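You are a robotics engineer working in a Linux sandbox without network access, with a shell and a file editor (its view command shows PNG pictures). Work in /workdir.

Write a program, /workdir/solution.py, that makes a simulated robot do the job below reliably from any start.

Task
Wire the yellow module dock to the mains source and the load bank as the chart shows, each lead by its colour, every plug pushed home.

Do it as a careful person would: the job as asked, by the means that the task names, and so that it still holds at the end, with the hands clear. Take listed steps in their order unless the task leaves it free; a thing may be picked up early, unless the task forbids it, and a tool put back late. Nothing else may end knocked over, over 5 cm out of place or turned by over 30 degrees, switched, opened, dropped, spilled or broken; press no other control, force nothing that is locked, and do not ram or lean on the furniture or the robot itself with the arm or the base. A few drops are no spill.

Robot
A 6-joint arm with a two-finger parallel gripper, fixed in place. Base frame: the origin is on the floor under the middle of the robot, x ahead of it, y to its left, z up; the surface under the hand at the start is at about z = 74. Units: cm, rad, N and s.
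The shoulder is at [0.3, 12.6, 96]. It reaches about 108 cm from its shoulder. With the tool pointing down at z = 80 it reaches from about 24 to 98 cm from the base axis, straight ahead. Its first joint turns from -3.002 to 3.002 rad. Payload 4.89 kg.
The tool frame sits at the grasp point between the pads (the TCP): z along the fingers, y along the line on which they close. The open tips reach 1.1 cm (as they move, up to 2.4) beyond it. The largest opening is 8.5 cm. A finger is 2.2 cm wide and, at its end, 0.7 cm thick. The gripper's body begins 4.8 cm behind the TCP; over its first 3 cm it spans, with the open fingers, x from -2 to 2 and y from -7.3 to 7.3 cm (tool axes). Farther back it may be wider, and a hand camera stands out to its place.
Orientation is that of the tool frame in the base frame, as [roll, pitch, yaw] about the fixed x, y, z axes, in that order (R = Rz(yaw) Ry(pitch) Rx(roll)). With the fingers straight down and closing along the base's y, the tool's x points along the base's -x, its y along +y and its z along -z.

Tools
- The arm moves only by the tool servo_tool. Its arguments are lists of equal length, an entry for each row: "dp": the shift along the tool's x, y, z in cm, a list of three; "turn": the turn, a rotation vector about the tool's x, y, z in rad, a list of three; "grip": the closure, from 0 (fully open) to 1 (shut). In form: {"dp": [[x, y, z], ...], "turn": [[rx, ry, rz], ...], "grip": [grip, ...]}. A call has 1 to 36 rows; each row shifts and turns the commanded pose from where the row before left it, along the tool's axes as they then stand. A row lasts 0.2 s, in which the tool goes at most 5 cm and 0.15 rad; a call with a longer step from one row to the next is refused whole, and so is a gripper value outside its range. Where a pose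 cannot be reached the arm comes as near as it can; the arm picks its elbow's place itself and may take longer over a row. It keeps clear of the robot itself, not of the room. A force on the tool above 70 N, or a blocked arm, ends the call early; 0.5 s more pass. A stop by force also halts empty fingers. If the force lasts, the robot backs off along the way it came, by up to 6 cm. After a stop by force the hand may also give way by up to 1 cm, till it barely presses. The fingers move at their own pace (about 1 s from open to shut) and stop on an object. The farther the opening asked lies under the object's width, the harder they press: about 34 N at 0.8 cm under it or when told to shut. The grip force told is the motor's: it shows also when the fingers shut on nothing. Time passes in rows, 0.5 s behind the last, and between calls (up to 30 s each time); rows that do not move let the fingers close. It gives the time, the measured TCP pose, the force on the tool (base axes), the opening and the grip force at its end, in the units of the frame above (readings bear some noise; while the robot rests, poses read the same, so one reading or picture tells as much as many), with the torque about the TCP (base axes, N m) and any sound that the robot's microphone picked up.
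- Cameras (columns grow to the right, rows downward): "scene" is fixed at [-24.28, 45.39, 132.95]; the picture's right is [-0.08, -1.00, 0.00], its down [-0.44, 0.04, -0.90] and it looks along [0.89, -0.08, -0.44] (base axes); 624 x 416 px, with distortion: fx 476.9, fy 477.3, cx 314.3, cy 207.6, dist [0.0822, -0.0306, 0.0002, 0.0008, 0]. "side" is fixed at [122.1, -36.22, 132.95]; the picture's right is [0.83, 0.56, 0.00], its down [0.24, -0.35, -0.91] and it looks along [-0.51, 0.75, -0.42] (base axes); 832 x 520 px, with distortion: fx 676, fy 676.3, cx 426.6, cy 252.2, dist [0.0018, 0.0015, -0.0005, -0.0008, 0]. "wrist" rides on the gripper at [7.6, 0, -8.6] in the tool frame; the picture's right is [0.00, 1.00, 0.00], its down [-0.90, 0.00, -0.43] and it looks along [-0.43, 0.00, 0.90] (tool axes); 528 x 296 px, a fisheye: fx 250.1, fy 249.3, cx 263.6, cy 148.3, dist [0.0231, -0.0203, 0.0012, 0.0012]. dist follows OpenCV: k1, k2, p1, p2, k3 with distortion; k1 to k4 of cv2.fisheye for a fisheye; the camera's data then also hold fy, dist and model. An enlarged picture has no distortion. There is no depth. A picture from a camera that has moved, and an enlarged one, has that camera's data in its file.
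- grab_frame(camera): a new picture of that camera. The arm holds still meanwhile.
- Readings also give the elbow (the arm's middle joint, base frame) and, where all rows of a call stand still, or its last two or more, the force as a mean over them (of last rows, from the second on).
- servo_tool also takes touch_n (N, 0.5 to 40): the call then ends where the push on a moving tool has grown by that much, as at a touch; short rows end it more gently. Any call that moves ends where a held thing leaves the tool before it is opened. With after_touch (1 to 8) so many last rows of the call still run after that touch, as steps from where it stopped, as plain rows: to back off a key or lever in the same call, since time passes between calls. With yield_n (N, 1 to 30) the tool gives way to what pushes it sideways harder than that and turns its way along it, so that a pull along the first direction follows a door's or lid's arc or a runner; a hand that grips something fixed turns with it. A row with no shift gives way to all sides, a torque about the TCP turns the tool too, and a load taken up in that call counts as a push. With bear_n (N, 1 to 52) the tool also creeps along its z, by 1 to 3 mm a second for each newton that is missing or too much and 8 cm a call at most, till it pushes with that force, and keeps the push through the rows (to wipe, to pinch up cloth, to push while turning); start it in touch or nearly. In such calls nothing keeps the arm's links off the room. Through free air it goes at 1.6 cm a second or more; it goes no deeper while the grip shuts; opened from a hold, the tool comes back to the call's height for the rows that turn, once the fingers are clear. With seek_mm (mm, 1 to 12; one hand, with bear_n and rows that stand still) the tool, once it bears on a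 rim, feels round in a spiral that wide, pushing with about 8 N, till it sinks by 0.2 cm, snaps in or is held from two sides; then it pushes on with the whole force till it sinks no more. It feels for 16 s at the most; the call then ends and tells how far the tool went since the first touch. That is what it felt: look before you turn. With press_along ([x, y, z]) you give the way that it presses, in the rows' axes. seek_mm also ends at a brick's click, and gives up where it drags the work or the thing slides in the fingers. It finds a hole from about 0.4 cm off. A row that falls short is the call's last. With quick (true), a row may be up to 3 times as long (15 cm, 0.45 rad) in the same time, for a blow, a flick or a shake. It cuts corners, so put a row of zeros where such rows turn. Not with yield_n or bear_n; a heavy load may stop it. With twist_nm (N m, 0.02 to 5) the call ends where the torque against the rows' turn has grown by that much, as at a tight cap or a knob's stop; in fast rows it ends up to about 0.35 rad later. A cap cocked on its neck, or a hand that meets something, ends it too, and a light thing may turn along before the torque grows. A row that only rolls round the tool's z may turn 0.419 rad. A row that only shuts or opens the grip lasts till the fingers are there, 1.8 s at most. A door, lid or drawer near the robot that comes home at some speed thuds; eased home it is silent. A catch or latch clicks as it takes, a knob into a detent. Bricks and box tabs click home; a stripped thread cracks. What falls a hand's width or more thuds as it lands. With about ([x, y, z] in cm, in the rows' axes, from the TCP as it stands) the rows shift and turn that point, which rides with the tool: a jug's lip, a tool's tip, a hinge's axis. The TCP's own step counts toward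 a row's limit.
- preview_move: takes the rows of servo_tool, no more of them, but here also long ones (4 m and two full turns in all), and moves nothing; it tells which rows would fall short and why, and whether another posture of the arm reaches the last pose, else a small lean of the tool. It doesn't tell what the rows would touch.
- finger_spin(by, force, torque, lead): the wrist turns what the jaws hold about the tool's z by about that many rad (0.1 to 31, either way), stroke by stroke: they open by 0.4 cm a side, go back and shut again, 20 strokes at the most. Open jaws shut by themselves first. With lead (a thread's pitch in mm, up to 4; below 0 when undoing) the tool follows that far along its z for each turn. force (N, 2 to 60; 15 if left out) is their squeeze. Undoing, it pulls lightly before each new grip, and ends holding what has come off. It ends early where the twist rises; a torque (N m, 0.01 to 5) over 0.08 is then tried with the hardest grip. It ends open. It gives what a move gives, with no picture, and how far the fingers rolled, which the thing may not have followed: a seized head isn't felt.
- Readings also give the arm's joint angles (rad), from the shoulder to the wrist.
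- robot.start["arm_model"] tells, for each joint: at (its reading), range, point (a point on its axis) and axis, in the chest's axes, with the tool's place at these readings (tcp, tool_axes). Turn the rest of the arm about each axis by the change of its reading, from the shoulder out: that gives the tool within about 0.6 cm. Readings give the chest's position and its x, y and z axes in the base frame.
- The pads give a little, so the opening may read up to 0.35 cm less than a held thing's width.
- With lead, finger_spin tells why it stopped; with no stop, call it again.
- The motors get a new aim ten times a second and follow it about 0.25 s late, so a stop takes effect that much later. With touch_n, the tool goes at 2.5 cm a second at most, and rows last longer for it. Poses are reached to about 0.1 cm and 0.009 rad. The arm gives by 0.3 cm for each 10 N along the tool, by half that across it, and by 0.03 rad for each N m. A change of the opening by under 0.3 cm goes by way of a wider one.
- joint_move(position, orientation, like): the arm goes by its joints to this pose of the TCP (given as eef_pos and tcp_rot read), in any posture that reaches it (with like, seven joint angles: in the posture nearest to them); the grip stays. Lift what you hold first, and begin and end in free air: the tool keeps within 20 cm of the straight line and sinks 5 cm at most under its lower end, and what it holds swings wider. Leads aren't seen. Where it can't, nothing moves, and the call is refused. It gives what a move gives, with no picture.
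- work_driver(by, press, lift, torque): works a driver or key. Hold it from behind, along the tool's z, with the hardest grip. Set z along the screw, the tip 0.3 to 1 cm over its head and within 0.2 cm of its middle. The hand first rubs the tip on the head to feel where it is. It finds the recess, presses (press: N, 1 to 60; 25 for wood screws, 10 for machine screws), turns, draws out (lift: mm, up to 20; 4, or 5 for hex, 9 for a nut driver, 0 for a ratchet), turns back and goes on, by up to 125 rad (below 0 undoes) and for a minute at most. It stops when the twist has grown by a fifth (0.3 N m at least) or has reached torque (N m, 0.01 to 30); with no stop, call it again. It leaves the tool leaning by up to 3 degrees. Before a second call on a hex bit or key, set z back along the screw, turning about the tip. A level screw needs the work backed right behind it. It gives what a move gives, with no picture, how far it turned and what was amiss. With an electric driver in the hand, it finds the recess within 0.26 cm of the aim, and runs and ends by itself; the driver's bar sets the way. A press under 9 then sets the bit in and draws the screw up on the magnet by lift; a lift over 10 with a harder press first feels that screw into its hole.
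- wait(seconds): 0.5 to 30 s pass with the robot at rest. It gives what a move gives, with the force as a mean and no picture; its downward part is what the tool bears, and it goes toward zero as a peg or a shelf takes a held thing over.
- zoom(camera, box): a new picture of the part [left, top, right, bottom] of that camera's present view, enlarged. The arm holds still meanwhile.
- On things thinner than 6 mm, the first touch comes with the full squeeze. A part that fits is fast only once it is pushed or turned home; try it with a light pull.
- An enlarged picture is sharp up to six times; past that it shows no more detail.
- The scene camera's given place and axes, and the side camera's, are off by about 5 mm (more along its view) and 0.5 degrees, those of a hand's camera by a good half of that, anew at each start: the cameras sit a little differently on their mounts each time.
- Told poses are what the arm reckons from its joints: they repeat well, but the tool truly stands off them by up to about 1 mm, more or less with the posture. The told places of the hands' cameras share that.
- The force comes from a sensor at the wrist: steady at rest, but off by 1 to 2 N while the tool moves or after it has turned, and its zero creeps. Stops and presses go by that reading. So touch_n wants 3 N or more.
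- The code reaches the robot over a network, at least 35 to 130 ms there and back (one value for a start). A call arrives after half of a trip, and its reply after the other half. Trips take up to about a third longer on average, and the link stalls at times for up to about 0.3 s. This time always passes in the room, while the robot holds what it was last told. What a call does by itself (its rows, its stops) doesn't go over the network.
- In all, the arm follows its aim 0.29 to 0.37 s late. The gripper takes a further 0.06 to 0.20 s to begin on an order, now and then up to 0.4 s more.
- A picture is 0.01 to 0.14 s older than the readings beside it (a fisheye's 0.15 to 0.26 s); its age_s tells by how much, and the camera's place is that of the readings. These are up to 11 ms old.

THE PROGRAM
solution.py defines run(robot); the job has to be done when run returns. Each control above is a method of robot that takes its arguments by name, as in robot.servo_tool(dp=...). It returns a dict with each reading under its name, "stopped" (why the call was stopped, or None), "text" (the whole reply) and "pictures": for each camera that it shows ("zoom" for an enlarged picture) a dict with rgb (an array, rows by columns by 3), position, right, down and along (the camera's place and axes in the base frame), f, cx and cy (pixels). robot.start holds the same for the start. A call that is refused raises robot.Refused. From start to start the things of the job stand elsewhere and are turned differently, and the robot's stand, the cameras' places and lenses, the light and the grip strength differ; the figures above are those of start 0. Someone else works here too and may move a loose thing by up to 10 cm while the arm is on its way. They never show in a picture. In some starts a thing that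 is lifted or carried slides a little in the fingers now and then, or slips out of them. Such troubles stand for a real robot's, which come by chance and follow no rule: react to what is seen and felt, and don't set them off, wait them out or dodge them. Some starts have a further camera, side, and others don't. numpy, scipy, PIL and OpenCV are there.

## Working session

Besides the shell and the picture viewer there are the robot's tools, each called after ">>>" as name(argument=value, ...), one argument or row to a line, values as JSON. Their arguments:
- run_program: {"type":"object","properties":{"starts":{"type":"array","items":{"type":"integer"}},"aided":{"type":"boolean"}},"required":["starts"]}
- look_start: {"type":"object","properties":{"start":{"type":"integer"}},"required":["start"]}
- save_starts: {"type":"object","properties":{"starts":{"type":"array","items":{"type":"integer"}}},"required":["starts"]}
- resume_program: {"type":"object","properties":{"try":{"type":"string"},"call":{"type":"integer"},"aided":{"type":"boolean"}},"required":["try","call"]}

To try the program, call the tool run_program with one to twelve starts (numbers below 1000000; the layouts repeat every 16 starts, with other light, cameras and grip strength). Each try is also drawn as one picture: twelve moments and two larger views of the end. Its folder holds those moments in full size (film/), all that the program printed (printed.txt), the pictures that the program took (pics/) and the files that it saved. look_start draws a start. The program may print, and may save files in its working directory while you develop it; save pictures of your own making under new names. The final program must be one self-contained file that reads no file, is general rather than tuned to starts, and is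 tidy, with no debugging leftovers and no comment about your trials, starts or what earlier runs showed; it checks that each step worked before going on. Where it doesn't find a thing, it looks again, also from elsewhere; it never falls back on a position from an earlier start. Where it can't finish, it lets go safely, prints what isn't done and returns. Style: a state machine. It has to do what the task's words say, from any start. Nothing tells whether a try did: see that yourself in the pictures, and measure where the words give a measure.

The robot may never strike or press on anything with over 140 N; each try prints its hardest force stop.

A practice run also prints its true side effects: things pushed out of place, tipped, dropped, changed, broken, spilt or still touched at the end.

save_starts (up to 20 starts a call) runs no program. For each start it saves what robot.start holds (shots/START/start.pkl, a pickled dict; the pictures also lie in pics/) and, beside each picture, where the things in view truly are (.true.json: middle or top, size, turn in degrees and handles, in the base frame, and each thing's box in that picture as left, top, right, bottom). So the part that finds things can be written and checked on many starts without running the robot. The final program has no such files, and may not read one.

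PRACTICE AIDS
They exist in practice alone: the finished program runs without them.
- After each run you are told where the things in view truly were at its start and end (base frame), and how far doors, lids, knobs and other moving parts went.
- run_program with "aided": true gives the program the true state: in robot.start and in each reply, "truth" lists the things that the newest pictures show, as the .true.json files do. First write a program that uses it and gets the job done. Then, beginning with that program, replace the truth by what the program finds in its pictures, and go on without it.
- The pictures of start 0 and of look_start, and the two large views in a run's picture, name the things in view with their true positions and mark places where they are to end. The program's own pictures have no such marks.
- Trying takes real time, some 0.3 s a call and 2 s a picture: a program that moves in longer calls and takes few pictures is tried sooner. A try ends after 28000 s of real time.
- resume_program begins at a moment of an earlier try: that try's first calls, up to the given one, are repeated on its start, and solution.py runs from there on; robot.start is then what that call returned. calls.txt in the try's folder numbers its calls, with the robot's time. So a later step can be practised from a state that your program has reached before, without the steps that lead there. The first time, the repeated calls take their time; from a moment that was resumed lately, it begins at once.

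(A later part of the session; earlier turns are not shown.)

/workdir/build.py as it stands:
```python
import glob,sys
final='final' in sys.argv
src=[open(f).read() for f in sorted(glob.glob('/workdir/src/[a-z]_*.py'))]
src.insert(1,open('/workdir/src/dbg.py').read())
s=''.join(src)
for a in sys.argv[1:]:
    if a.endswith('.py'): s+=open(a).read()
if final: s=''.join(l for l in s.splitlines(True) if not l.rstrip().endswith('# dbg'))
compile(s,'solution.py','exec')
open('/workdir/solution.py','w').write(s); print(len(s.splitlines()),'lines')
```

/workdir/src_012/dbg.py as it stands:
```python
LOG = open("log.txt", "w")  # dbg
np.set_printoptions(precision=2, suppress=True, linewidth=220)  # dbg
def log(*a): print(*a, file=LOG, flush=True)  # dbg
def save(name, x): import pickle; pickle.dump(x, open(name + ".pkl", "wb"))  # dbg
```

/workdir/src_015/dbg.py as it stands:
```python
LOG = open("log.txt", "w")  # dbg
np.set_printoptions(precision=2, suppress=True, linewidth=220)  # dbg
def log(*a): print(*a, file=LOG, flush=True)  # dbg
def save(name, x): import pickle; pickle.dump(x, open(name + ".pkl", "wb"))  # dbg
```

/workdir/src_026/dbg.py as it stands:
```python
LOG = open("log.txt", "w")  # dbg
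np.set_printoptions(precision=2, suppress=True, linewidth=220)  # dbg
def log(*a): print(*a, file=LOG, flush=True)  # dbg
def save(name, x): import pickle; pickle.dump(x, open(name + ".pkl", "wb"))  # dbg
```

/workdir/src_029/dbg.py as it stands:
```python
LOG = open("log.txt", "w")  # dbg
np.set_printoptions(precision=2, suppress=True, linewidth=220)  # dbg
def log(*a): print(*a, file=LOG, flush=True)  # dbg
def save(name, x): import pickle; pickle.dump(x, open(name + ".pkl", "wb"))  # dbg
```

View /workdir/pics/m.png

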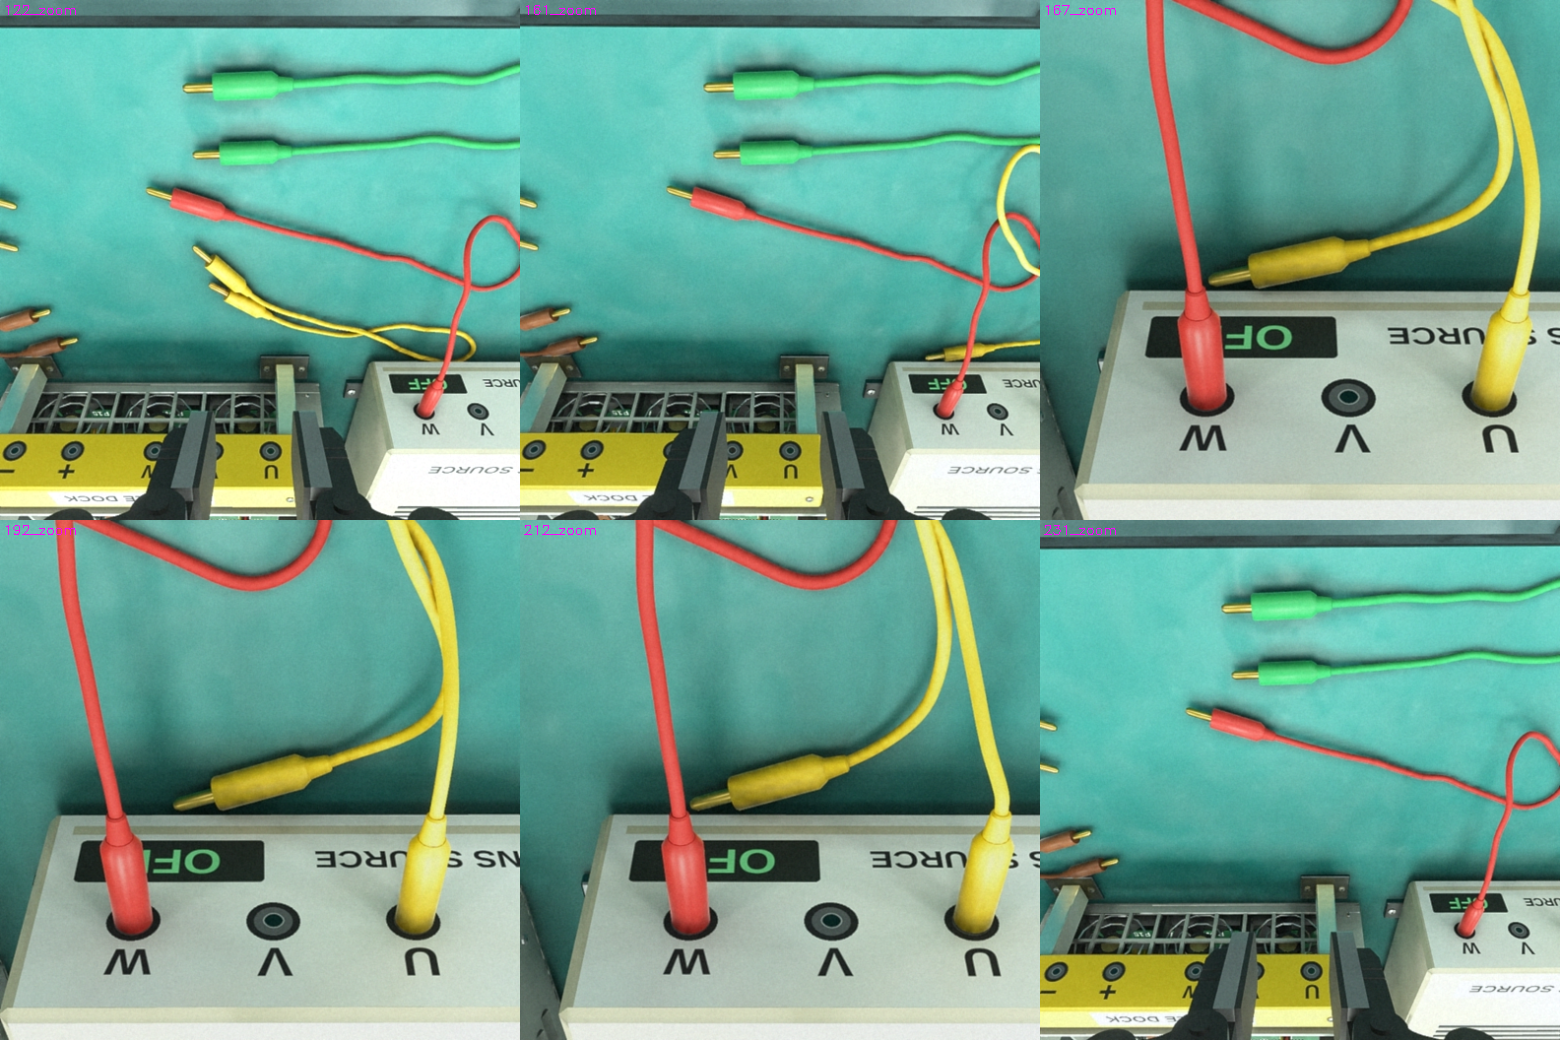

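```bash
cd /workdir && python3 build.py
```

```text
1593 lines
```

>>> run_program(
  starts=[45,46,47,48,49,50,51,52,53,55,56,59],
)

```text
start 45: the program ran to its end; ended at 888 s after 394 calls; force stops 0; side effects: none; picture: runs/032_start45/film.png
truly, at the start (base frame, cm): yellow power lead middle [59.8, 54.8, 74.3]; yellow test plug middle [68.5, 40.5, 74.7], turned -142.0 degrees; yellow test plug middle [71.9, 43.1, 74.7], turned 41.0 degrees; green power lead middle [40.9, 40.7, 74.3]; green test plug middle [53.8, 30.0, 74.7], turned -122.0 degrees; green test plug middle [56.1, 33.6, 74.7], turned -122.0 degrees; red power lead middle [52.3, 50.2, 74.3]; red test plug middle [61.3, 36.0, 74.7], turned -141.0 degrees; red test plug middle [64.7, 38.8, 74.7], turned 40.0 degrees; brown power lead middle [82.5, 10.2, 74.4]; brown test plug middle [78.5, 26.4, 74.7], turned -172.0 degrees; brown test plug middle [82.9, 27.1, 74.7], turned -173.0 degrees; blue power lead middle [74.0, 12.6, 74.4]; blue test plug middle [60.9, 23.3, 74.7], turned -135.0 degrees; blue test plug middle [64.1, 26.1, 74.7], turned -135.0 degrees
truly, at the end (base frame, cm): yellow power lead middle [49.9, 52.8, 81.0]; yellow test plug middle [48.0, 69.9, 81.8], turned 133.0 degrees; yellow test plug middle [66.9, 51.0, 86.4], turned -45.0 degrees; green power lead middle [50.7, 46.7, 81.4]; green test plug middle [70.8, 47.2, 86.4], turned -45.0 degrees; green test plug middle [51.9, 66.0, 81.8], turned 132.0 degrees; red power lead middle [55.6, 43.5, 81.1]; red test plug middle [74.7, 43.3, 86.4], turned -48.0 degrees; red test plug middle [55.8, 62.1, 81.8], turned 133.0 degrees; brown power lead middle [82.3, 18.2, 80.6]; brown test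 plug middle [80.2, 37.7, 86.4], turned -45.0 degrees; brown test plug middle [100.0, 18.0, 81.8], turned -45.0 degrees; blue power lead middle [81.3, 18.6, 79.3]; blue test plug middle [84.1, 33.9, 86.4], turned 135.0 degrees; blue test plug middle [96.1, 21.8, 81.8], turned 136.0 degrees
All ten plugs are home.

start 46: the program ran to its end; ended at 890 s after 384 calls; force stops 0; side effects: none; picture: runs/032_start46/film.png
truly, at the start (base frame, cm): yellow power lead middle [42.6, 50.9, 74.3]; yellow test plug middle [58.6, 45.6, 74.7], turned -101.0 degrees; yellow test plug middle [59.4, 49.9, 74.7], turned 83.0 degrees; green power lead middle [26.9, 49.4, 74.3]; green test plug middle [39.4, 38.2, 74.7], turned -125.0 degrees; green test plug middle [41.8, 41.7, 74.7], turned -125.0 degrees; red power lead middle [32.5, 64.4, 74.3]; red test plug middle [42.3, 50.5, 74.8], turned -77.0 degrees; red test plug middle [45.8, 54.1, 74.8], turned 69.0 degrees; brown power lead middle [80.2, 23.1, 74.3]; brown test plug middle [67.5, 31.0, 74.7], turned -104.0 degrees; brown test plug middle [68.6, 35.1, 74.7], turned -105.0 degrees; blue power lead middle [68.5, 16.0, 74.3]; blue test plug middle [54.8, 25.7, 74.7], turned 47.0 degrees; blue test plug middle [57.7, 28.9, 74.7], turned 48.0 degrees
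truly, at the end (base frame, cm): yellow power lead middle [35.8, 57.9, 79.5]; yellow test plug middle [33.9, 77.0, 81.8], turned -46.0 degrees; yellow test plug middle [52.7, 58.1, 86.4], turned 134.0 degrees; green power lead middle [37.1, 53.4, 80.7]; green test plug middle [56.6, 54.2, 86.4], turned -45.0 degrees; green test plug middle [37.8, 73.1, 81.8], turned 135.0 degrees; red power lead middle [40.3, 51.0, 79.7]; red test plug middle [60.5, 50.3, 86.4], turned -46.0 degrees; red test plug middle [41.7, 69.2, 81.8], turned -52.0 degrees; brown power lead middle [68.3, 26.9, 80.9]; brown test plug middle [66.0, 44.8, 86.4], turned -46.0 degrees; brown test plug middle [85.8, 25.0, 81.8], turned 134.0 degrees; blue power lead middle [66.0, 23.8, 80.6]; blue test plug middle [69.9, 40.9, 86.4], turned -45.0 degrees; blue test plug middle [82.0, 28.9, 81.8], turned 135.0 degrees
All ten plugs are home.

start 47: the program ran to its end; ended at 902 s after 386 calls; force stops 0; side effects: none; picture: runs/032_start47/film.png
truly, at the start (base frame, cm): yellow power lead middle [45.2, 52.2, 74.3]; yellow test plug middle [59.6, 43.6, 74.7], turned -114.0 degrees; yellow test plug middle [61.4, 47.5, 74.7], turned 69.0 degrees; green power lead middle [33.3, 39.7, 74.1]; green test plug middle [46.8, 29.7, 74.7], turned -118.0 degrees; green test plug middle [48.9, 33.5, 74.7], turned -118.0 degrees; red power lead middle [50.9, 41.1, 74.3]; red test plug middle [62.8, 29.3, 74.7], turned -128.0 degrees; red test plug middle [65.5, 32.7, 74.7], turned 53.0 degrees; brown power lead middle [91.2, 10.2, 74.6]; brown test plug middle [80.4, 23.2, 74.8], turned -127.0 degrees; brown test plug middle [84.0, 25.2, 74.7], turned 34.0 degrees; blue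 power lead middle [84.6, 13.6, 74.3]; blue test plug middle [68.1, 16.3, 74.7], turned 75.0 degrees; blue test plug middle [69.1, 20.5, 74.7], turned 73.0 degrees
truly, at the end (base frame, cm): yellow power lead middle [44.1, 47.6, 80.8]; yellow test plug middle [63.3, 47.5, 86.4], turned -44.0 degrees; yellow test plug middle [44.5, 66.4, 81.8], turned -47.0 degrees; green power lead middle [48.3, 43.3, 80.7]; green test plug middle [67.2, 43.6, 86.4], turned -45.0 degrees; green test plug middle [48.4, 62.5, 81.8], turned -45.0 degrees; red power lead middle [50.9, 41.4, 80.4]; red test plug middle [71.1, 39.7, 86.4], turned 134.0 degrees; red test plug middle [52.2, 58.5, 81.8], turned 143.0 degrees; brown power lead middle [79.2, 14.8, 80.6]; brown test plug middle [76.7, 34.2, 86.4], turned -44.0 degrees; brown test plug middle [96.4, 14.4, 81.8], turned -47.0 degrees; blue power lead middle [78.2, 18.3, 79.6]; blue test plug middle [80.5, 30.3, 86.4], turned -41.0 degrees; blue test plug middle [92.6, 18.3, 81.8], turned 142.0 degrees
All ten plugs are home.

start 48: the program ran to its end; ended at 815 s after 361 calls; force stops 0; side effects: none; picture: runs/032_start48/film.png
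truly, at the start (base frame, cm): yellow power lead middle [42.4, 56.1, 74.3]; yellow test plug middle [52.5, 42.9, 74.7], turned -131.0 degrees; yellow test plug middle [55.6, 46.2, 74.7], turned -121.0 degrees; green power lead middle [35.2, 38.4, 74.3]; green test plug middle [43.9, 24.0, 74.7], turned -143.0 degrees; green test plug middle [47.3, 26.7, 74.7], turned -142.0 degrees; red power lead middle [39.0, 41.5, 74.7]; red test plug middle [49.9, 29.4, 74.7], turned -143.0 degrees; red test plug middle [53.7, 33.3, 74.7], turned -119.0 degrees; brown power lead middle [77.7, 15.7, 74.3]; brown test plug middle [63.7, 25.2, 74.7], turned -133.0 degrees; brown test plug middle [66.6, 28.1, 74.7], turned -132.0 degrees; blue power lead middle [76.3, 11.5, 74.5]; blue test plug middle [60.3, 15.8, 74.7], turned 67.0 degrees; blue test plug middle [61.3, 19.5, 74.7], turned 63.0 degrees
truly, at the end (base frame, cm): yellow power lead middle [38.8, 48.3, 79.7]; yellow test plug middle [37.4, 66.4, 81.8], turned 136.0 degrees; yellow test plug middle [56.3, 47.5, 86.4], turned -46.0 degrees; green power lead middle [41.5, 42.8, 79.7]; green test plug middle [60.2, 43.6, 86.4], turned -46.0 degrees; green test plug middle [41.3, 62.5, 81.8], turned -51.0 degrees; red power lead middle [46.4, 40.3, 80.4]; red test plug middle [64.1, 39.7, 86.4], turned 135.0 degrees; red test plug middle [45.2, 58.6, 81.8], turned -45.0 degrees; brown power lead middle [72.0, 14.0, 80.8]; brown test plug middle [69.5, 34.2, 86.4], turned -45.0 degrees; brown test plug middle [89.4, 14.4, 81.8], turned 134.0 degrees; blue power lead middle [70.4, 12.9, 79.9]; blue test plug middle [73.5, 30.3, 86.4], turned 140.0 degrees; blue test plug middle [85.5, 18.3, 81.8], turned -44.0 degrees
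All ten plugs are home.

start 49: the program ran to its end; ended at 819 s after 355 calls; force stops 0; side effects: none; picture: runs/032_start49/film.png
truly, at the start (base frame, cm): yellow power lead middle [43.6, 61.1, 74.3]; yellow test plug middle [49.3, 45.4, 74.7], turned -154.0 degrees; yellow test plug middle [53.2, 47.2, 74.7], turned 28.0 degrees; green power lead middle [31.6, 50.6, 74.3]; green test plug middle [36.0, 34.4, 74.7], turned -158.0 degrees; green test plug middle [39.9, 36.1, 74.7], turned -158.0 degrees; red power lead middle [43.3, 49.1, 74.4]; red test plug middle [52.5, 35.1, 74.7], turned -135.0 degrees; red test plug middle [55.5, 38.2, 74.7], turned 46.0 degrees; brown power lead middle [68.5, 17.1, 74.7]; brown test plug middle [63.6, 33.2, 74.7], turned -168.0 degrees; brown test plug middle [67.9, 33.8, 74.7], turned -168.0 degrees; blue power lead middle [60.7, 18.7, 74.4]; blue test plug middle [44.9, 24.3, 74.7], turned -116.0 degrees; blue test plug middle [46.8, 28.2, 74.7], turned -116.0 degrees
truly, at the end (base frame, cm): yellow power lead middle [34.8, 52.1, 80.0]; yellow test plug middle [33.9, 69.9, 81.8], turned 134.0 degrees; yellow test plug middle [52.7, 51.0, 86.4], turned -45.0 degrees; green power lead middle [37.0, 47.3, 79.4]; green test plug middle [56.6, 47.2, 86.4], turned -46.0 degrees; green test plug middle [37.8, 66.0, 81.8], turned -7.0 degrees; red power lead middle [41.4, 48.3, 81.1]; red test plug middle [60.5, 43.3, 86.4], turned -45.0 degrees; red test plug middle [41.6, 62.2, 81.8], turned 130.0 degrees; brown power lead middle [67.8, 18.4, 79.7]; brown test plug middle [66.1, 37.7, 86.4], turned 135.0 degrees; brown test plug middle [85.8, 18.0, 81.8], turned 134.0 degrees; blue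 power lead middle [67.3, 19.1, 79.7]; blue test plug middle [69.9, 33.9, 86.4], turned -45.0 degrees; blue test plug middle [81.9, 21.9, 81.8], turned 136.0 degrees
All ten plugs are home.

start 50: the program ran to its end; ended at 1049 s after 427 calls; force stops 0; side effects: none; picture: runs/032_start50/film.png
truly, at the start (base frame, cm): yellow power lead middle [41.1, 60.0, 74.5]; yellow test plug middle [54.3, 49.9, 74.7], turned -120.0 degrees; yellow test plug middle [56.7, 53.4, 74.7], turned -121.0 degrees; green power lead middle [29.5, 59.8, 74.4]; green test plug middle [35.9, 43.2, 74.7], turned -156.0 degrees; green test plug middle [37.9, 46.8, 74.7], turned -157.0 degrees; red power lead middle [51.7, 56.2, 74.5]; red test plug middle [59.6, 41.9, 74.7], turned -147.0 degrees; red test plug middle [63.2, 44.3, 74.7], turned 33.0 degrees; brown power lead middle [76.1, 15.3, 74.3]; brown test plug middle [68.0, 30.0, 74.7], turned -159.0 degrees; brown test plug middle [72.0, 31.5, 74.7], turned -159.0 degrees; blue power lead middle [68.1, 23.5, 74.5]; blue test plug middle [55.6, 32.5, 74.7], turned 67.0 degrees; blue test plug middle [57.3, 36.5, 74.7], turned -114.0 degrees
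truly, at the end (base frame, cm): yellow power lead middle [40.5, 57.1, 78.7]; yellow test plug middle [37.4, 73.5, 81.8], turned -44.0 degrees; yellow test plug middle [56.3, 54.6, 86.4], turned 135.0 degrees; green power lead middle [41.8, 50.2, 78.9]; green test plug middle [60.2, 50.7, 86.4], turned 136.0 degrees; green test plug middle [41.3, 69.6, 81.8], turned 135.0 degrees; red power lead middle [45.7, 52.0, 80.7]; red test plug middle [45.2, 65.7, 81.8], turned -45.0 degrees; red test plug middle [64.0, 46.8, 86.4], turned -45.0 degrees; brown power lead middle [70.4, 21.8, 80.6]; brown test plug middle [69.6, 41.3, 86.4], turned -45.0 degrees; brown test plug middle [89.4, 21.5, 81.8], turned 139.0 degrees; blue power lead middle [68.7, 22.2, 80.5]; blue test plug middle [73.5, 37.4, 86.4], turned -44.0 degrees; blue test plug middle [85.5, 25.4, 81.8], turned -62.0 degrees
All ten plugs are home.

start 51: the program ran to its end; ended at 779 s after 351 calls; force stops 0; side effects: none; picture: runs/032_start51/film.png
truly, at the start (base frame, cm): yellow power lead middle [55.4, 52.6, 74.3]; yellow test plug middle [66.6, 40.1, 74.7], turned -131.0 degrees; yellow test plug middle [69.5, 43.4, 74.7], turned 52.0 degrees; green power lead middle [41.4, 53.6, 74.3]; green test plug middle [46.9, 37.7, 74.7], turned -154.0 degrees; green test plug middle [50.7, 39.6, 74.7], turned -154.0 degrees; red power lead middle [44.8, 40.0, 74.5]; red test plug middle [59.3, 31.9, 74.7], turned -107.0 degrees; red test plug middle [60.5, 36.0, 74.7], turned 74.0 degrees; brown power lead middle [82.0, 17.0, 74.5]; brown test plug middle [73.1, 31.1, 74.7], turned 23.0 degrees; brown test plug middle [76.5, 32.9, 74.7], turned 28.0 degrees; blue power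 lead middle [82.7, 17.4, 74.5]; blue test plug middle [66.2, 19.5, 74.7], turned 72.0 degrees; blue test plug middle [67.0, 23.5, 74.8], turned 66.0 degrees
truly, at the end (base frame, cm): yellow power lead middle [46.0, 55.7, 80.0]; yellow test plug middle [44.5, 73.5, 81.8], turned -48.0 degrees; yellow test plug middle [63.3, 54.6, 86.4], turned -45.0 degrees; green power lead middle [49.5, 51.1, 80.1]; green test plug middle [67.2, 50.7, 86.4], turned -46.0 degrees; green test plug middle [48.4, 69.6, 81.8], turned 134.0 degrees; red power lead middle [51.6, 46.2, 79.3]; red test plug middle [71.1, 46.8, 86.4], turned -46.0 degrees; red test plug middle [52.3, 65.7, 81.8], turned -47.0 degrees; brown power lead middle [76.9, 21.9, 80.2]; brown test plug middle [76.7, 41.3, 86.4], turned -45.0 degrees; brown test plug middle [96.4, 21.5, 81.8], turned -46.0 degrees; blue power lead middle [76.2, 22.0, 79.8]; blue test plug middle [80.5, 37.4, 86.4], turned -45.0 degrees; blue test plug middle [92.6, 25.4, 81.8], turned 135.0 degrees
All ten plugs are home.

start 52: the program ran to its end; ended at 874 s after 373 calls; force stops 0; side effects: none; picture: runs/032_start52/film.png
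truly, at the start (base frame, cm): yellow power lead middle [49.2, 57.9, 74.4]; yellow test plug middle [59.4, 45.5, 74.7], turned -133.0 degrees; yellow test plug middle [63.2, 47.7, 74.7], turned 49.0 degrees; green power lead middle [35.6, 48.1, 74.3]; green test plug middle [43.3, 33.2, 74.7], turned -146.0 degrees; green test plug middle [46.9, 35.7, 74.7], turned -146.0 degrees; red power lead middle [50.5, 46.7, 74.3]; red test plug middle [54.3, 30.4, 74.7], turned -165.0 degrees; red test plug middle [58.3, 31.7, 74.7], turned -160.0 degrees; brown power lead middle [84.8, 27.0, 79.8]; brown test plug middle [70.7, 28.8, 74.7], turned 76.0 degrees; brown test plug middle [71.8, 33.1, 74.7], turned -104.0 degrees; blue power lead middle [80.5, 16.9, 74.3]; blue test plug middle [63.8, 18.7, 74.7], turned 77.0 degrees; blue test plug middle [64.8, 22.9, 74.7], turned 77.0 degrees
truly, at the end (base frame, cm): yellow power lead middle [42.1, 52.4, 81.0]; yellow test plug middle [40.9, 69.9, 81.8], turned 136.0 degrees; yellow test plug middle [59.8, 51.1, 86.4], turned -45.0 degrees; green power lead middle [44.2, 46.7, 81.3]; green test plug middle [63.7, 47.2, 86.4], turned -45.0 degrees; green test plug middle [44.8, 66.0, 81.8], turned -71.0 degrees; red power lead middle [48.7, 44.3, 81.4]; red test plug middle [67.6, 43.3, 86.4], turned -151.0 degrees; red test plug middle [48.7, 62.2, 81.8], turned -43.0 degrees; brown power lead middle [80.9, 22.7, 82.5]; brown test plug middle [92.9, 18.0, 81.8], turned -44.0 degrees; brown test plug middle [73.1, 37.7, 86.4], turned 135.0 degrees; blue power lead middle [73.0, 17.0, 80.1]; blue test plug middle [77.0, 33.9, 86.4], turned 103.0 degrees; blue test plug middle [89.0, 21.9, 81.8], turned 135.0 degrees
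All ten plugs are home.

start 53: the program ran to its end; ended at 857 s after 378 calls; force stops 0; side effects: none; picture: runs/032_start53/film.png
truly, at the start (base frame, cm): yellow power lead middle [46.5, 46.8, 74.3]; yellow test plug middle [59.1, 35.7, 74.7], turned -124.0 degrees; yellow test plug middle [61.5, 39.3, 74.7], turned 58.0 degrees; green power lead middle [24.2, 44.0, 74.3]; green test plug middle [37.4, 33.6, 74.7], turned -121.0 degrees; green test plug middle [39.6, 37.2, 74.7], turned -121.0 degrees; red power lead middle [37.5, 38.8, 74.4]; red test plug middle [51.8, 29.8, 74.7], turned -109.0 degrees; red test plug middle [53.2, 33.9, 74.7], turned 72.0 degrees; brown power lead middle [81.5, 15.6, 74.3]; brown test plug middle [69.8, 24.9, 74.7], turned -112.0 degrees; brown test plug middle [71.3, 28.9, 74.7], turned -113.0 degrees; blue power lead middle [69.8, 3.1, 74.3]; blue test plug middle [58.5, 15.6, 74.7], turned 35.0 degrees; blue test plug middle [62.0, 18.0, 74.7], turned 35.0 degrees
truly, at the end (base frame, cm): yellow power lead middle [39.3, 48.7, 79.4]; yellow test plug middle [37.4, 66.4, 81.8], turned -46.0 degrees; yellow test plug middle [56.3, 47.5, 86.4], turned -45.0 degrees; green power lead middle [41.3, 42.5, 79.6]; green test plug middle [60.2, 43.6, 86.4], turned -46.0 degrees; green test plug middle [41.3, 62.5, 81.8], turned -47.0 degrees; red power lead middle [43.2, 41.3, 79.7]; red test plug middle [64.0, 39.8, 86.4], turned -49.0 degrees; red test plug middle [45.2, 58.6, 81.8], turned -43.0 degrees; brown power lead middle [72.6, 17.3, 80.7]; brown test plug middle [89.4, 14.4, 81.8], turned 134.0 degrees; brown test plug middle [69.6, 34.2, 86.4], turned -46.0 degrees; blue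 power lead middle [68.6, 13.7, 79.9]; blue test plug middle [73.5, 30.3, 86.4], turned -45.0 degrees; blue test plug middle [85.5, 18.3, 81.8], turned 134.0 degrees
All ten plugs are home.

start 55: the program ran to its end; ended at 817 s after 355 calls; force stops 0; side effects: none; picture: runs/032_start55/film.png
truly, at the start (base frame, cm): yellow power lead middle [51.4, 55.7, 74.3]; yellow test plug middle [60.2, 42.6, 74.7], turned -155.0 degrees; yellow test plug middle [64.1, 44.4, 74.7], turned -158.0 degrees; green power lead middle [36.3, 47.7, 74.3]; green test plug middle [44.4, 33.0, 74.7], turned -144.0 degrees; green test plug middle [47.9, 35.6, 74.7], turned -144.0 degrees; red power lead middle [46.3, 43.8, 74.3]; red test plug middle [55.5, 29.5, 74.7], turned -132.0 degrees; red test plug middle [58.3, 32.8, 74.7], turned 49.0 degrees; brown power lead middle [77.9, 13.7, 74.6]; brown test plug middle [72.2, 29.2, 74.7], turned -159.0 degrees; brown test plug middle [76.8, 30.7, 74.7], turned -168.0 degrees; blue power lead middle [79.8, 12.5, 74.5]; blue test plug middle [63.3, 15.7, 74.7], turned -113.0 degrees; blue test plug middle [64.7, 19.9, 74.7], turned -110.0 degrees
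truly, at the end (base frame, cm): yellow power lead middle [42.7, 52.7, 80.9]; yellow test plug middle [40.9, 69.9, 81.8], turned 133.0 degrees; yellow test plug middle [59.8, 51.0, 86.4], turned -46.0 degrees; green power lead middle [44.5, 47.2, 80.9]; green test plug middle [63.7, 47.2, 86.4], turned -43.0 degrees; green test plug middle [44.8, 66.0, 81.8], turned 135.0 degrees; red power lead middle [49.0, 43.1, 81.6]; red test plug middle [67.6, 43.3, 86.4], turned -45.0 degrees; red test plug middle [48.7, 62.1, 81.8], turned 129.0 degrees; brown power lead middle [76.3, 18.9, 82.6]; brown test plug middle [73.1, 37.7, 86.4], turned 133.0 degrees; brown test plug middle [92.9, 18.0, 81.8], turned 133.0 degrees; blue power lead middle [78.6, 18.6, 80.3]; blue test plug middle [77.0, 33.9, 86.4], turned 139.0 degrees; blue test plug middle [89.0, 21.8, 81.8], turned -73.0 degrees
All ten plugs are home.

start 56: the program ran to its end; ended at 965 s after 410 calls; force stops 0; side effects: none; picture: runs/032_start56/film.png
truly, at the start (base frame, cm): yellow power lead middle [47.5, 70.5, 74.5]; yellow test plug middle [55.5, 56.9, 74.7], turned -160.0 degrees; yellow test plug middle [59.5, 58.5, 74.8], turned 4.0 degrees; green power lead middle [29.4, 54.9, 74.3]; green test plug middle [40.1, 41.9, 74.7], turned -133.0 degrees; green test plug middle [43.0, 45.1, 74.7], turned -134.0 degrees; red power lead middle [45.3, 61.8, 74.3]; red test plug middle [50.9, 46.0, 74.7], turned -155.0 degrees; red test plug middle [54.8, 47.9, 74.7], turned 28.0 degrees; brown power lead middle [82.0, 30.4, 74.3]; brown test plug middle [71.0, 40.6, 74.7], turned -116.0 degrees; brown test plug middle [72.9, 44.5, 74.7], turned -119.0 degrees; blue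 power lead middle [69.0, 17.5, 74.3]; blue test plug middle [60.4, 31.9, 74.7], turned 24.0 degrees; blue test plug middle [64.3, 33.6, 74.7], turned 24.0 degrees
truly, at the end (base frame, cm): yellow power lead middle [37.7, 61.3, 80.6]; yellow test plug middle [37.4, 80.5, 81.8], turned -41.0 degrees; yellow test plug middle [56.3, 61.6, 86.4], turned 136.0 degrees; green power lead middle [40.3, 57.3, 80.6]; green test plug middle [60.2, 57.8, 86.4], turned -45.0 degrees; green test plug middle [41.3, 76.6, 81.8], turned -44.0 degrees; red power lead middle [47.1, 55.7, 80.8]; red test plug middle [64.1, 53.9, 86.4], turned 135.0 degrees; red test plug middle [45.2, 72.7, 81.8], turned 134.0 degrees; brown power lead middle [72.4, 31.2, 80.6]; brown test plug middle [89.4, 28.6, 81.8], turned -35.0 degrees; brown test plug middle [69.6, 48.3, 86.4], turned -44.0 degrees; blue power lead middle [68.3, 28.0, 79.8]; blue test plug middle [73.5, 44.5, 86.4], turned 137.0 degrees; blue test plug middle [85.5, 32.5, 81.8], turned 137.0 degrees
All ten plugs are home.

start 59: the program ran to its end; ended at 840 s after 357 calls; force stops 0; side effects: none; picture: runs/032_start59/film.png
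truly, at the start (base frame, cm): yellow power lead middle [51.0, 63.5, 74.4]; yellow test plug middle [61.4, 51.1, 74.7], turned -144.0 degrees; yellow test plug middle [64.8, 53.7, 74.7], turned -144.0 degrees; green power lead middle [37.1, 43.2, 74.2]; green test plug middle [50.7, 33.2, 74.7], turned -119.0 degrees; green test plug middle [52.7, 37.0, 74.7], turned -119.0 degrees; red power lead middle [51.7, 55.2, 74.3]; red test plug middle [57.8, 39.5, 74.7], turned -153.0 degrees; red test plug middle [61.6, 41.5, 74.7], turned 29.0 degrees; brown power lead middle [84.9, 26.4, 74.3]; brown test plug middle [72.4, 34.8, 74.7], turned -108.0 degrees; brown test plug middle [73.7, 38.9, 74.7], turned -109.0 degrees; blue power lead middle [83.1, 15.1, 74.3]; blue test plug middle [67.9, 22.3, 74.7], turned 57.0 degrees; blue test plug middle [70.3, 25.9, 74.7], turned 58.0 degrees
truly, at the end (base frame, cm): yellow power lead middle [42.4, 59.6, 81.2]; yellow test plug middle [40.9, 77.0, 81.8], turned 150.0 degrees; yellow test plug middle [59.8, 58.1, 86.4], turned -45.0 degrees; green power lead middle [44.0, 54.1, 80.2]; green test plug middle [63.7, 54.2, 86.4], turned -45.0 degrees; green test plug middle [44.8, 73.1, 81.8], turned -43.0 degrees; red power lead middle [49.0, 54.0, 79.8]; red test plug middle [67.6, 50.3, 86.4], turned 138.0 degrees; red test plug middle [48.7, 69.2, 81.8], turned -44.0 degrees; brown power lead middle [74.6, 26.7, 79.6]; brown test plug middle [92.9, 25.0, 81.8], turned -46.0 degrees; brown test plug middle [73.1, 44.8, 86.4], turned -164.0 degrees; blue power lead middle [71.9, 25.3, 78.8]; blue test plug middle [77.0, 40.9, 86.4], turned -43.0 degrees; blue test plug middle [89.0, 28.9, 81.8], turned -45.0 degrees
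All ten plugs are home.
```

```bash
cd /workdir && ls && (test -d src_032 || cp -r src src_032) && python3 summ.py 032 | head -120
```

```text
build.py
cyc.py
dev.py
ed.py
lib0.py
lib1.py
mkres.py
mont.py
ovw.py
pics
runs
seg.py
shots
solution.py
src
src_012
src_015
src_026
src_029
start0
summ.py
t1.py
t10.py
t11.py
t12.py
t13.py
t14.py
t15.py
t16.py
t17.py
t18.py
t19.py
t20.py
t21.py
t2lib.py
t3.py
t4.py
t5.py
t6.py
t7.py
t8.py
t9.py
x1.py
x2.py
x3.py
xlib.py
# 032_start45 All ten plugs are home. | cycles 12
 4 red (dock, W) INS>GRA>SET [ -4.95 -18.87 0.73] [ 1. -0.04 0.01] 1.00 plug [-0.37 -0. 0.01] o3.4 t0.45 c2.27  |hov fit 1.00 |  |  |  
 5 red (dock, W) INS>GRA>CAR [ -6.75 -16.33 0.69] [0.82 0.57 0.01] 1.00 firm [-0.18 0. 0.21] o3.2 t0.00 c0.08  |hov fit 1.00 |  |  |  
 13 blue (dock, -) CHE  |hov  |  |  |  ['HARD unreach']
# 032_start46 All ten plugs are home. | cycles 11
 4 red (dock, W) INS>GRA>CAR>SET [-20.22 -25.4 0.85] [ 0.86 -0.51 0.01] 0.99 firm [-2.07 0.07 0.01] o5.8 t-0.75 c1.21  |hov fit 1.00 | [ 0.92 -0.05 0. -0.12 0.01] fit 0.92 |  |  
# 032_start47 All ten plugs are home. | cycles 11
 5 green (source, V) INS>GRA>CAR>SET [-12.77 -21.78 0.75] [0.96 0.29 0. ] 1.00 firm [-0.5 0. 0.2] o3.2 t0.00 c1.60  |hov fit 1.00 |  |  |  
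# 032_start48 All ten plugs are home. | cycles 10
 1 yellow (source, U) INS>GRA>CAR>ENT>PUS [-11.85 -7.53 0.77] [1. 0.07 0.01] 1.00 firm [-0.72 0.06 0.11] o3.2 t0.00 c0.07  |hov fit 1.00 | [0.54 0.17 0. 0.06 0. ] fit 0.88 | -0.17 1.24 | depth 2.09 proud 0.07 fit 1.00 snap 
# 032_start49 All ten plugs are home. | cycles 10
 9 blue (load, -) INS>GRA>CAR>ENT>PUS [ 0.1 -21.8 0.82] [-0.95 -0.33 0. ] 1.00 firm [ 2.69 -0.06 0.2 ] o3.2 t0.00 c0.01  |hov fit 1.00 | [ 0.54 0.02 0.01 0.17 -0. ] fit 0.92 | -0.22 1.17 | depth 1.97 proud 0.02 fit 1.00 snap 
# 032_start50 All ten plugs are home. | cycles 13
 5 yellow (dock, U) INS>GRA>SET [-10.86 -4.21 0.74] [1. 0.06 0.02] 0.93 firm [ 0.03 -0.01 0.31] o5.8 t0.75 c2.57 ('dock', 'W') |hov fit 1.00 |  |  |  
 6 yellow (dock, U) INS>GRA>SET [-10.48 -4.2 0.75] [0.98 0.21 0.02] 0.92 firm [-0.27 -0.01 0.42] o3.1 t0.30 c3.15 ('dock', 'W') |hov fit 1.00 |  |  |  
 7 red (dock, W) INS>GRA>SET [-6.34 -0.9 0.8 ] [0.89 0.46 0.01] 0.95 cable [0.04 0. 0.3 ] o4.2 t0.70 c5.29  |hov  |  |  |  
 8 red (dock, W) INS>GRA>CAR>ENT>PUS [-18.32 -7.83 1. ] [ 0.65 0.75 -0.12] 1.00 firm [-0.22 -0.03 -0.01] o4.0 t-0.30 c0.50  |hov fit 1.00 | [ 0.51 0.07 0.01 0.07 -0. ] fit 0.94 | -0.11 1.20 | depth 2.01 proud 0.01 fit 1.00 snap 
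# 032_start51 All ten plugs are home. | cycles 10
 11 blue (dock, -) CHE  |hov  |  |  |  ['HARD unreach']
# 032_start52 All ten plugs are home. | cycles 10
 2 yellow (dock, U) INS>GRA>CAR>ENT>PUS [-10.17 -6.67 0.82] [0.81 0.59 0.01] 1.00 firm [-0.15 0. 0.21] o3.2 t0.00 c0.00  |hov fit 1.00 | [ 0.37 -0.11 0.01 0.19 0. ] fit 0.91 | 0.02 1.15 | depth 1.93 proud -0.04 fit 0.70 snap 
 6 green (dock, V) INS>GRA>CAR>ENT>PUS [-12.36 -27.99 0.84] [ 0.96 -0.29 0.01] 1.00 firm [-1.07 0. 0.21] o3.2 t0.00 c0.00  |hov fit 1.00 | [ 0.49 -0.13 0. 0.18 0.01] fit 0.93 | 0.04 1.16 | depth 1.91 proud -0.04 fit 1.00 snap 
 7 brown (load, +) INS>GRA>CAR>ENT>PUS [11.53 -9.55 0.85] [-0.85 -0.52 0. ] 1.00 firm [2.16 0. 0. ] o5.8 t-0.75 c0.91  |hov fit 1.00 | [ 1.18 -0.12 0.01 -0.03 -0.01] fit 0.89 | -0.02 1.10 | depth 1.84 proud 0.03 fit 1.00 snap 
 10 blue (dock, -) INS>GRA>CAR>ENT>PUS [ 14.56 -24.01 0.88] [-0.84 -0.54 0.01] 1.00 firm [2.93 0. 0.01] o3.2 t0.00 c0.16  |hov fit 1.00 | [ 0.7 -0.16 0. -0.03 -0.01] fit 0.84 | -0.17 1.14 | depth 2.00 proud 0.10 fit 1.00 snap 
# 032_start53 All ten plugs are home. | cycles 11
 1 yellow (source, U) INS>GRA>CAR [-2.13 -7.96 0.68] [0.98 0.19 0.01] 1.00 firm [-0.59 0. 0.21] o3.2 t0.00 c0.00  |hov fit 1.00 |  |  |  
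 3 yellow (dock, U) INS>GRA>CAR>ENT>PUS [-6.44 -7.96 0.75] [0.78 0.62 0.01] 1.00 firm [-0.11 0. 0.21] o3.2 t0.00 c0.00  |hov fit 1.00 | [0.4 0.12 0. 0.12 0. ] fit 0.93 | -0.04 1.13 | depth 2.72 proud 0.51 fit 0.65 snap 
# 032_start55 All ten plugs are home. | cycles 10
# 032_start56 All ten plugs are home. | cycles 12
 1 yellow (source, U) INS>GRA>SET [-7.98 -1.3 0.66] [ 0.93 -0.37 -0.01] 1.00 plug [1.23 0.01 0.61] o4.8 t-0.75 c3.63  |hov fit 0.96 |  |  |  
 5 red (dock, W) INS>GRA>CAR>SET [ -6.06 -18.55 0.67] [ 0.96 -0.28 0. ] 1.00 firm [-0.77 -0. 0. ] o4.0 t0.30 c0.93  |hov fit 1.00 | [ 0.58 -0. 0. -0.09 0. ] fit 0.94 |  |  
 7 green (source, V) INS>GRA>CAR>ENT>PUS [-10.21 -22.7 0.72] [ 1. 0.04 -0. ] 1.00 firm [-0.45 0. 0.1 ] o3.1 t0.30 c0.70  |hov fit 1.00 | [ 0.44 -0.02 0. 0.02 0. ] fit 0.92 | -0.14 1.14 | depth 1.98 proud 0.03 fit 1.00 snap 
 12 blue (dock, -) INS>GRA>CAR>ENT>PUS [ 11.59 -19.85 0.71] [-0.97 0.23 0. ] 1.00 firm [2.13 0. 0.2 ] o3.2 t0.00 c0.00  |hov fit 1.00 | [ 0.42 -0.03 0.01 0.08 -0. ] fit 0.93 | -0.07 1.17 | depth 1.94 proud 0.08 fit 1.00 snap 
# 032_start59 All ten plugs are home. | cycles 10
```

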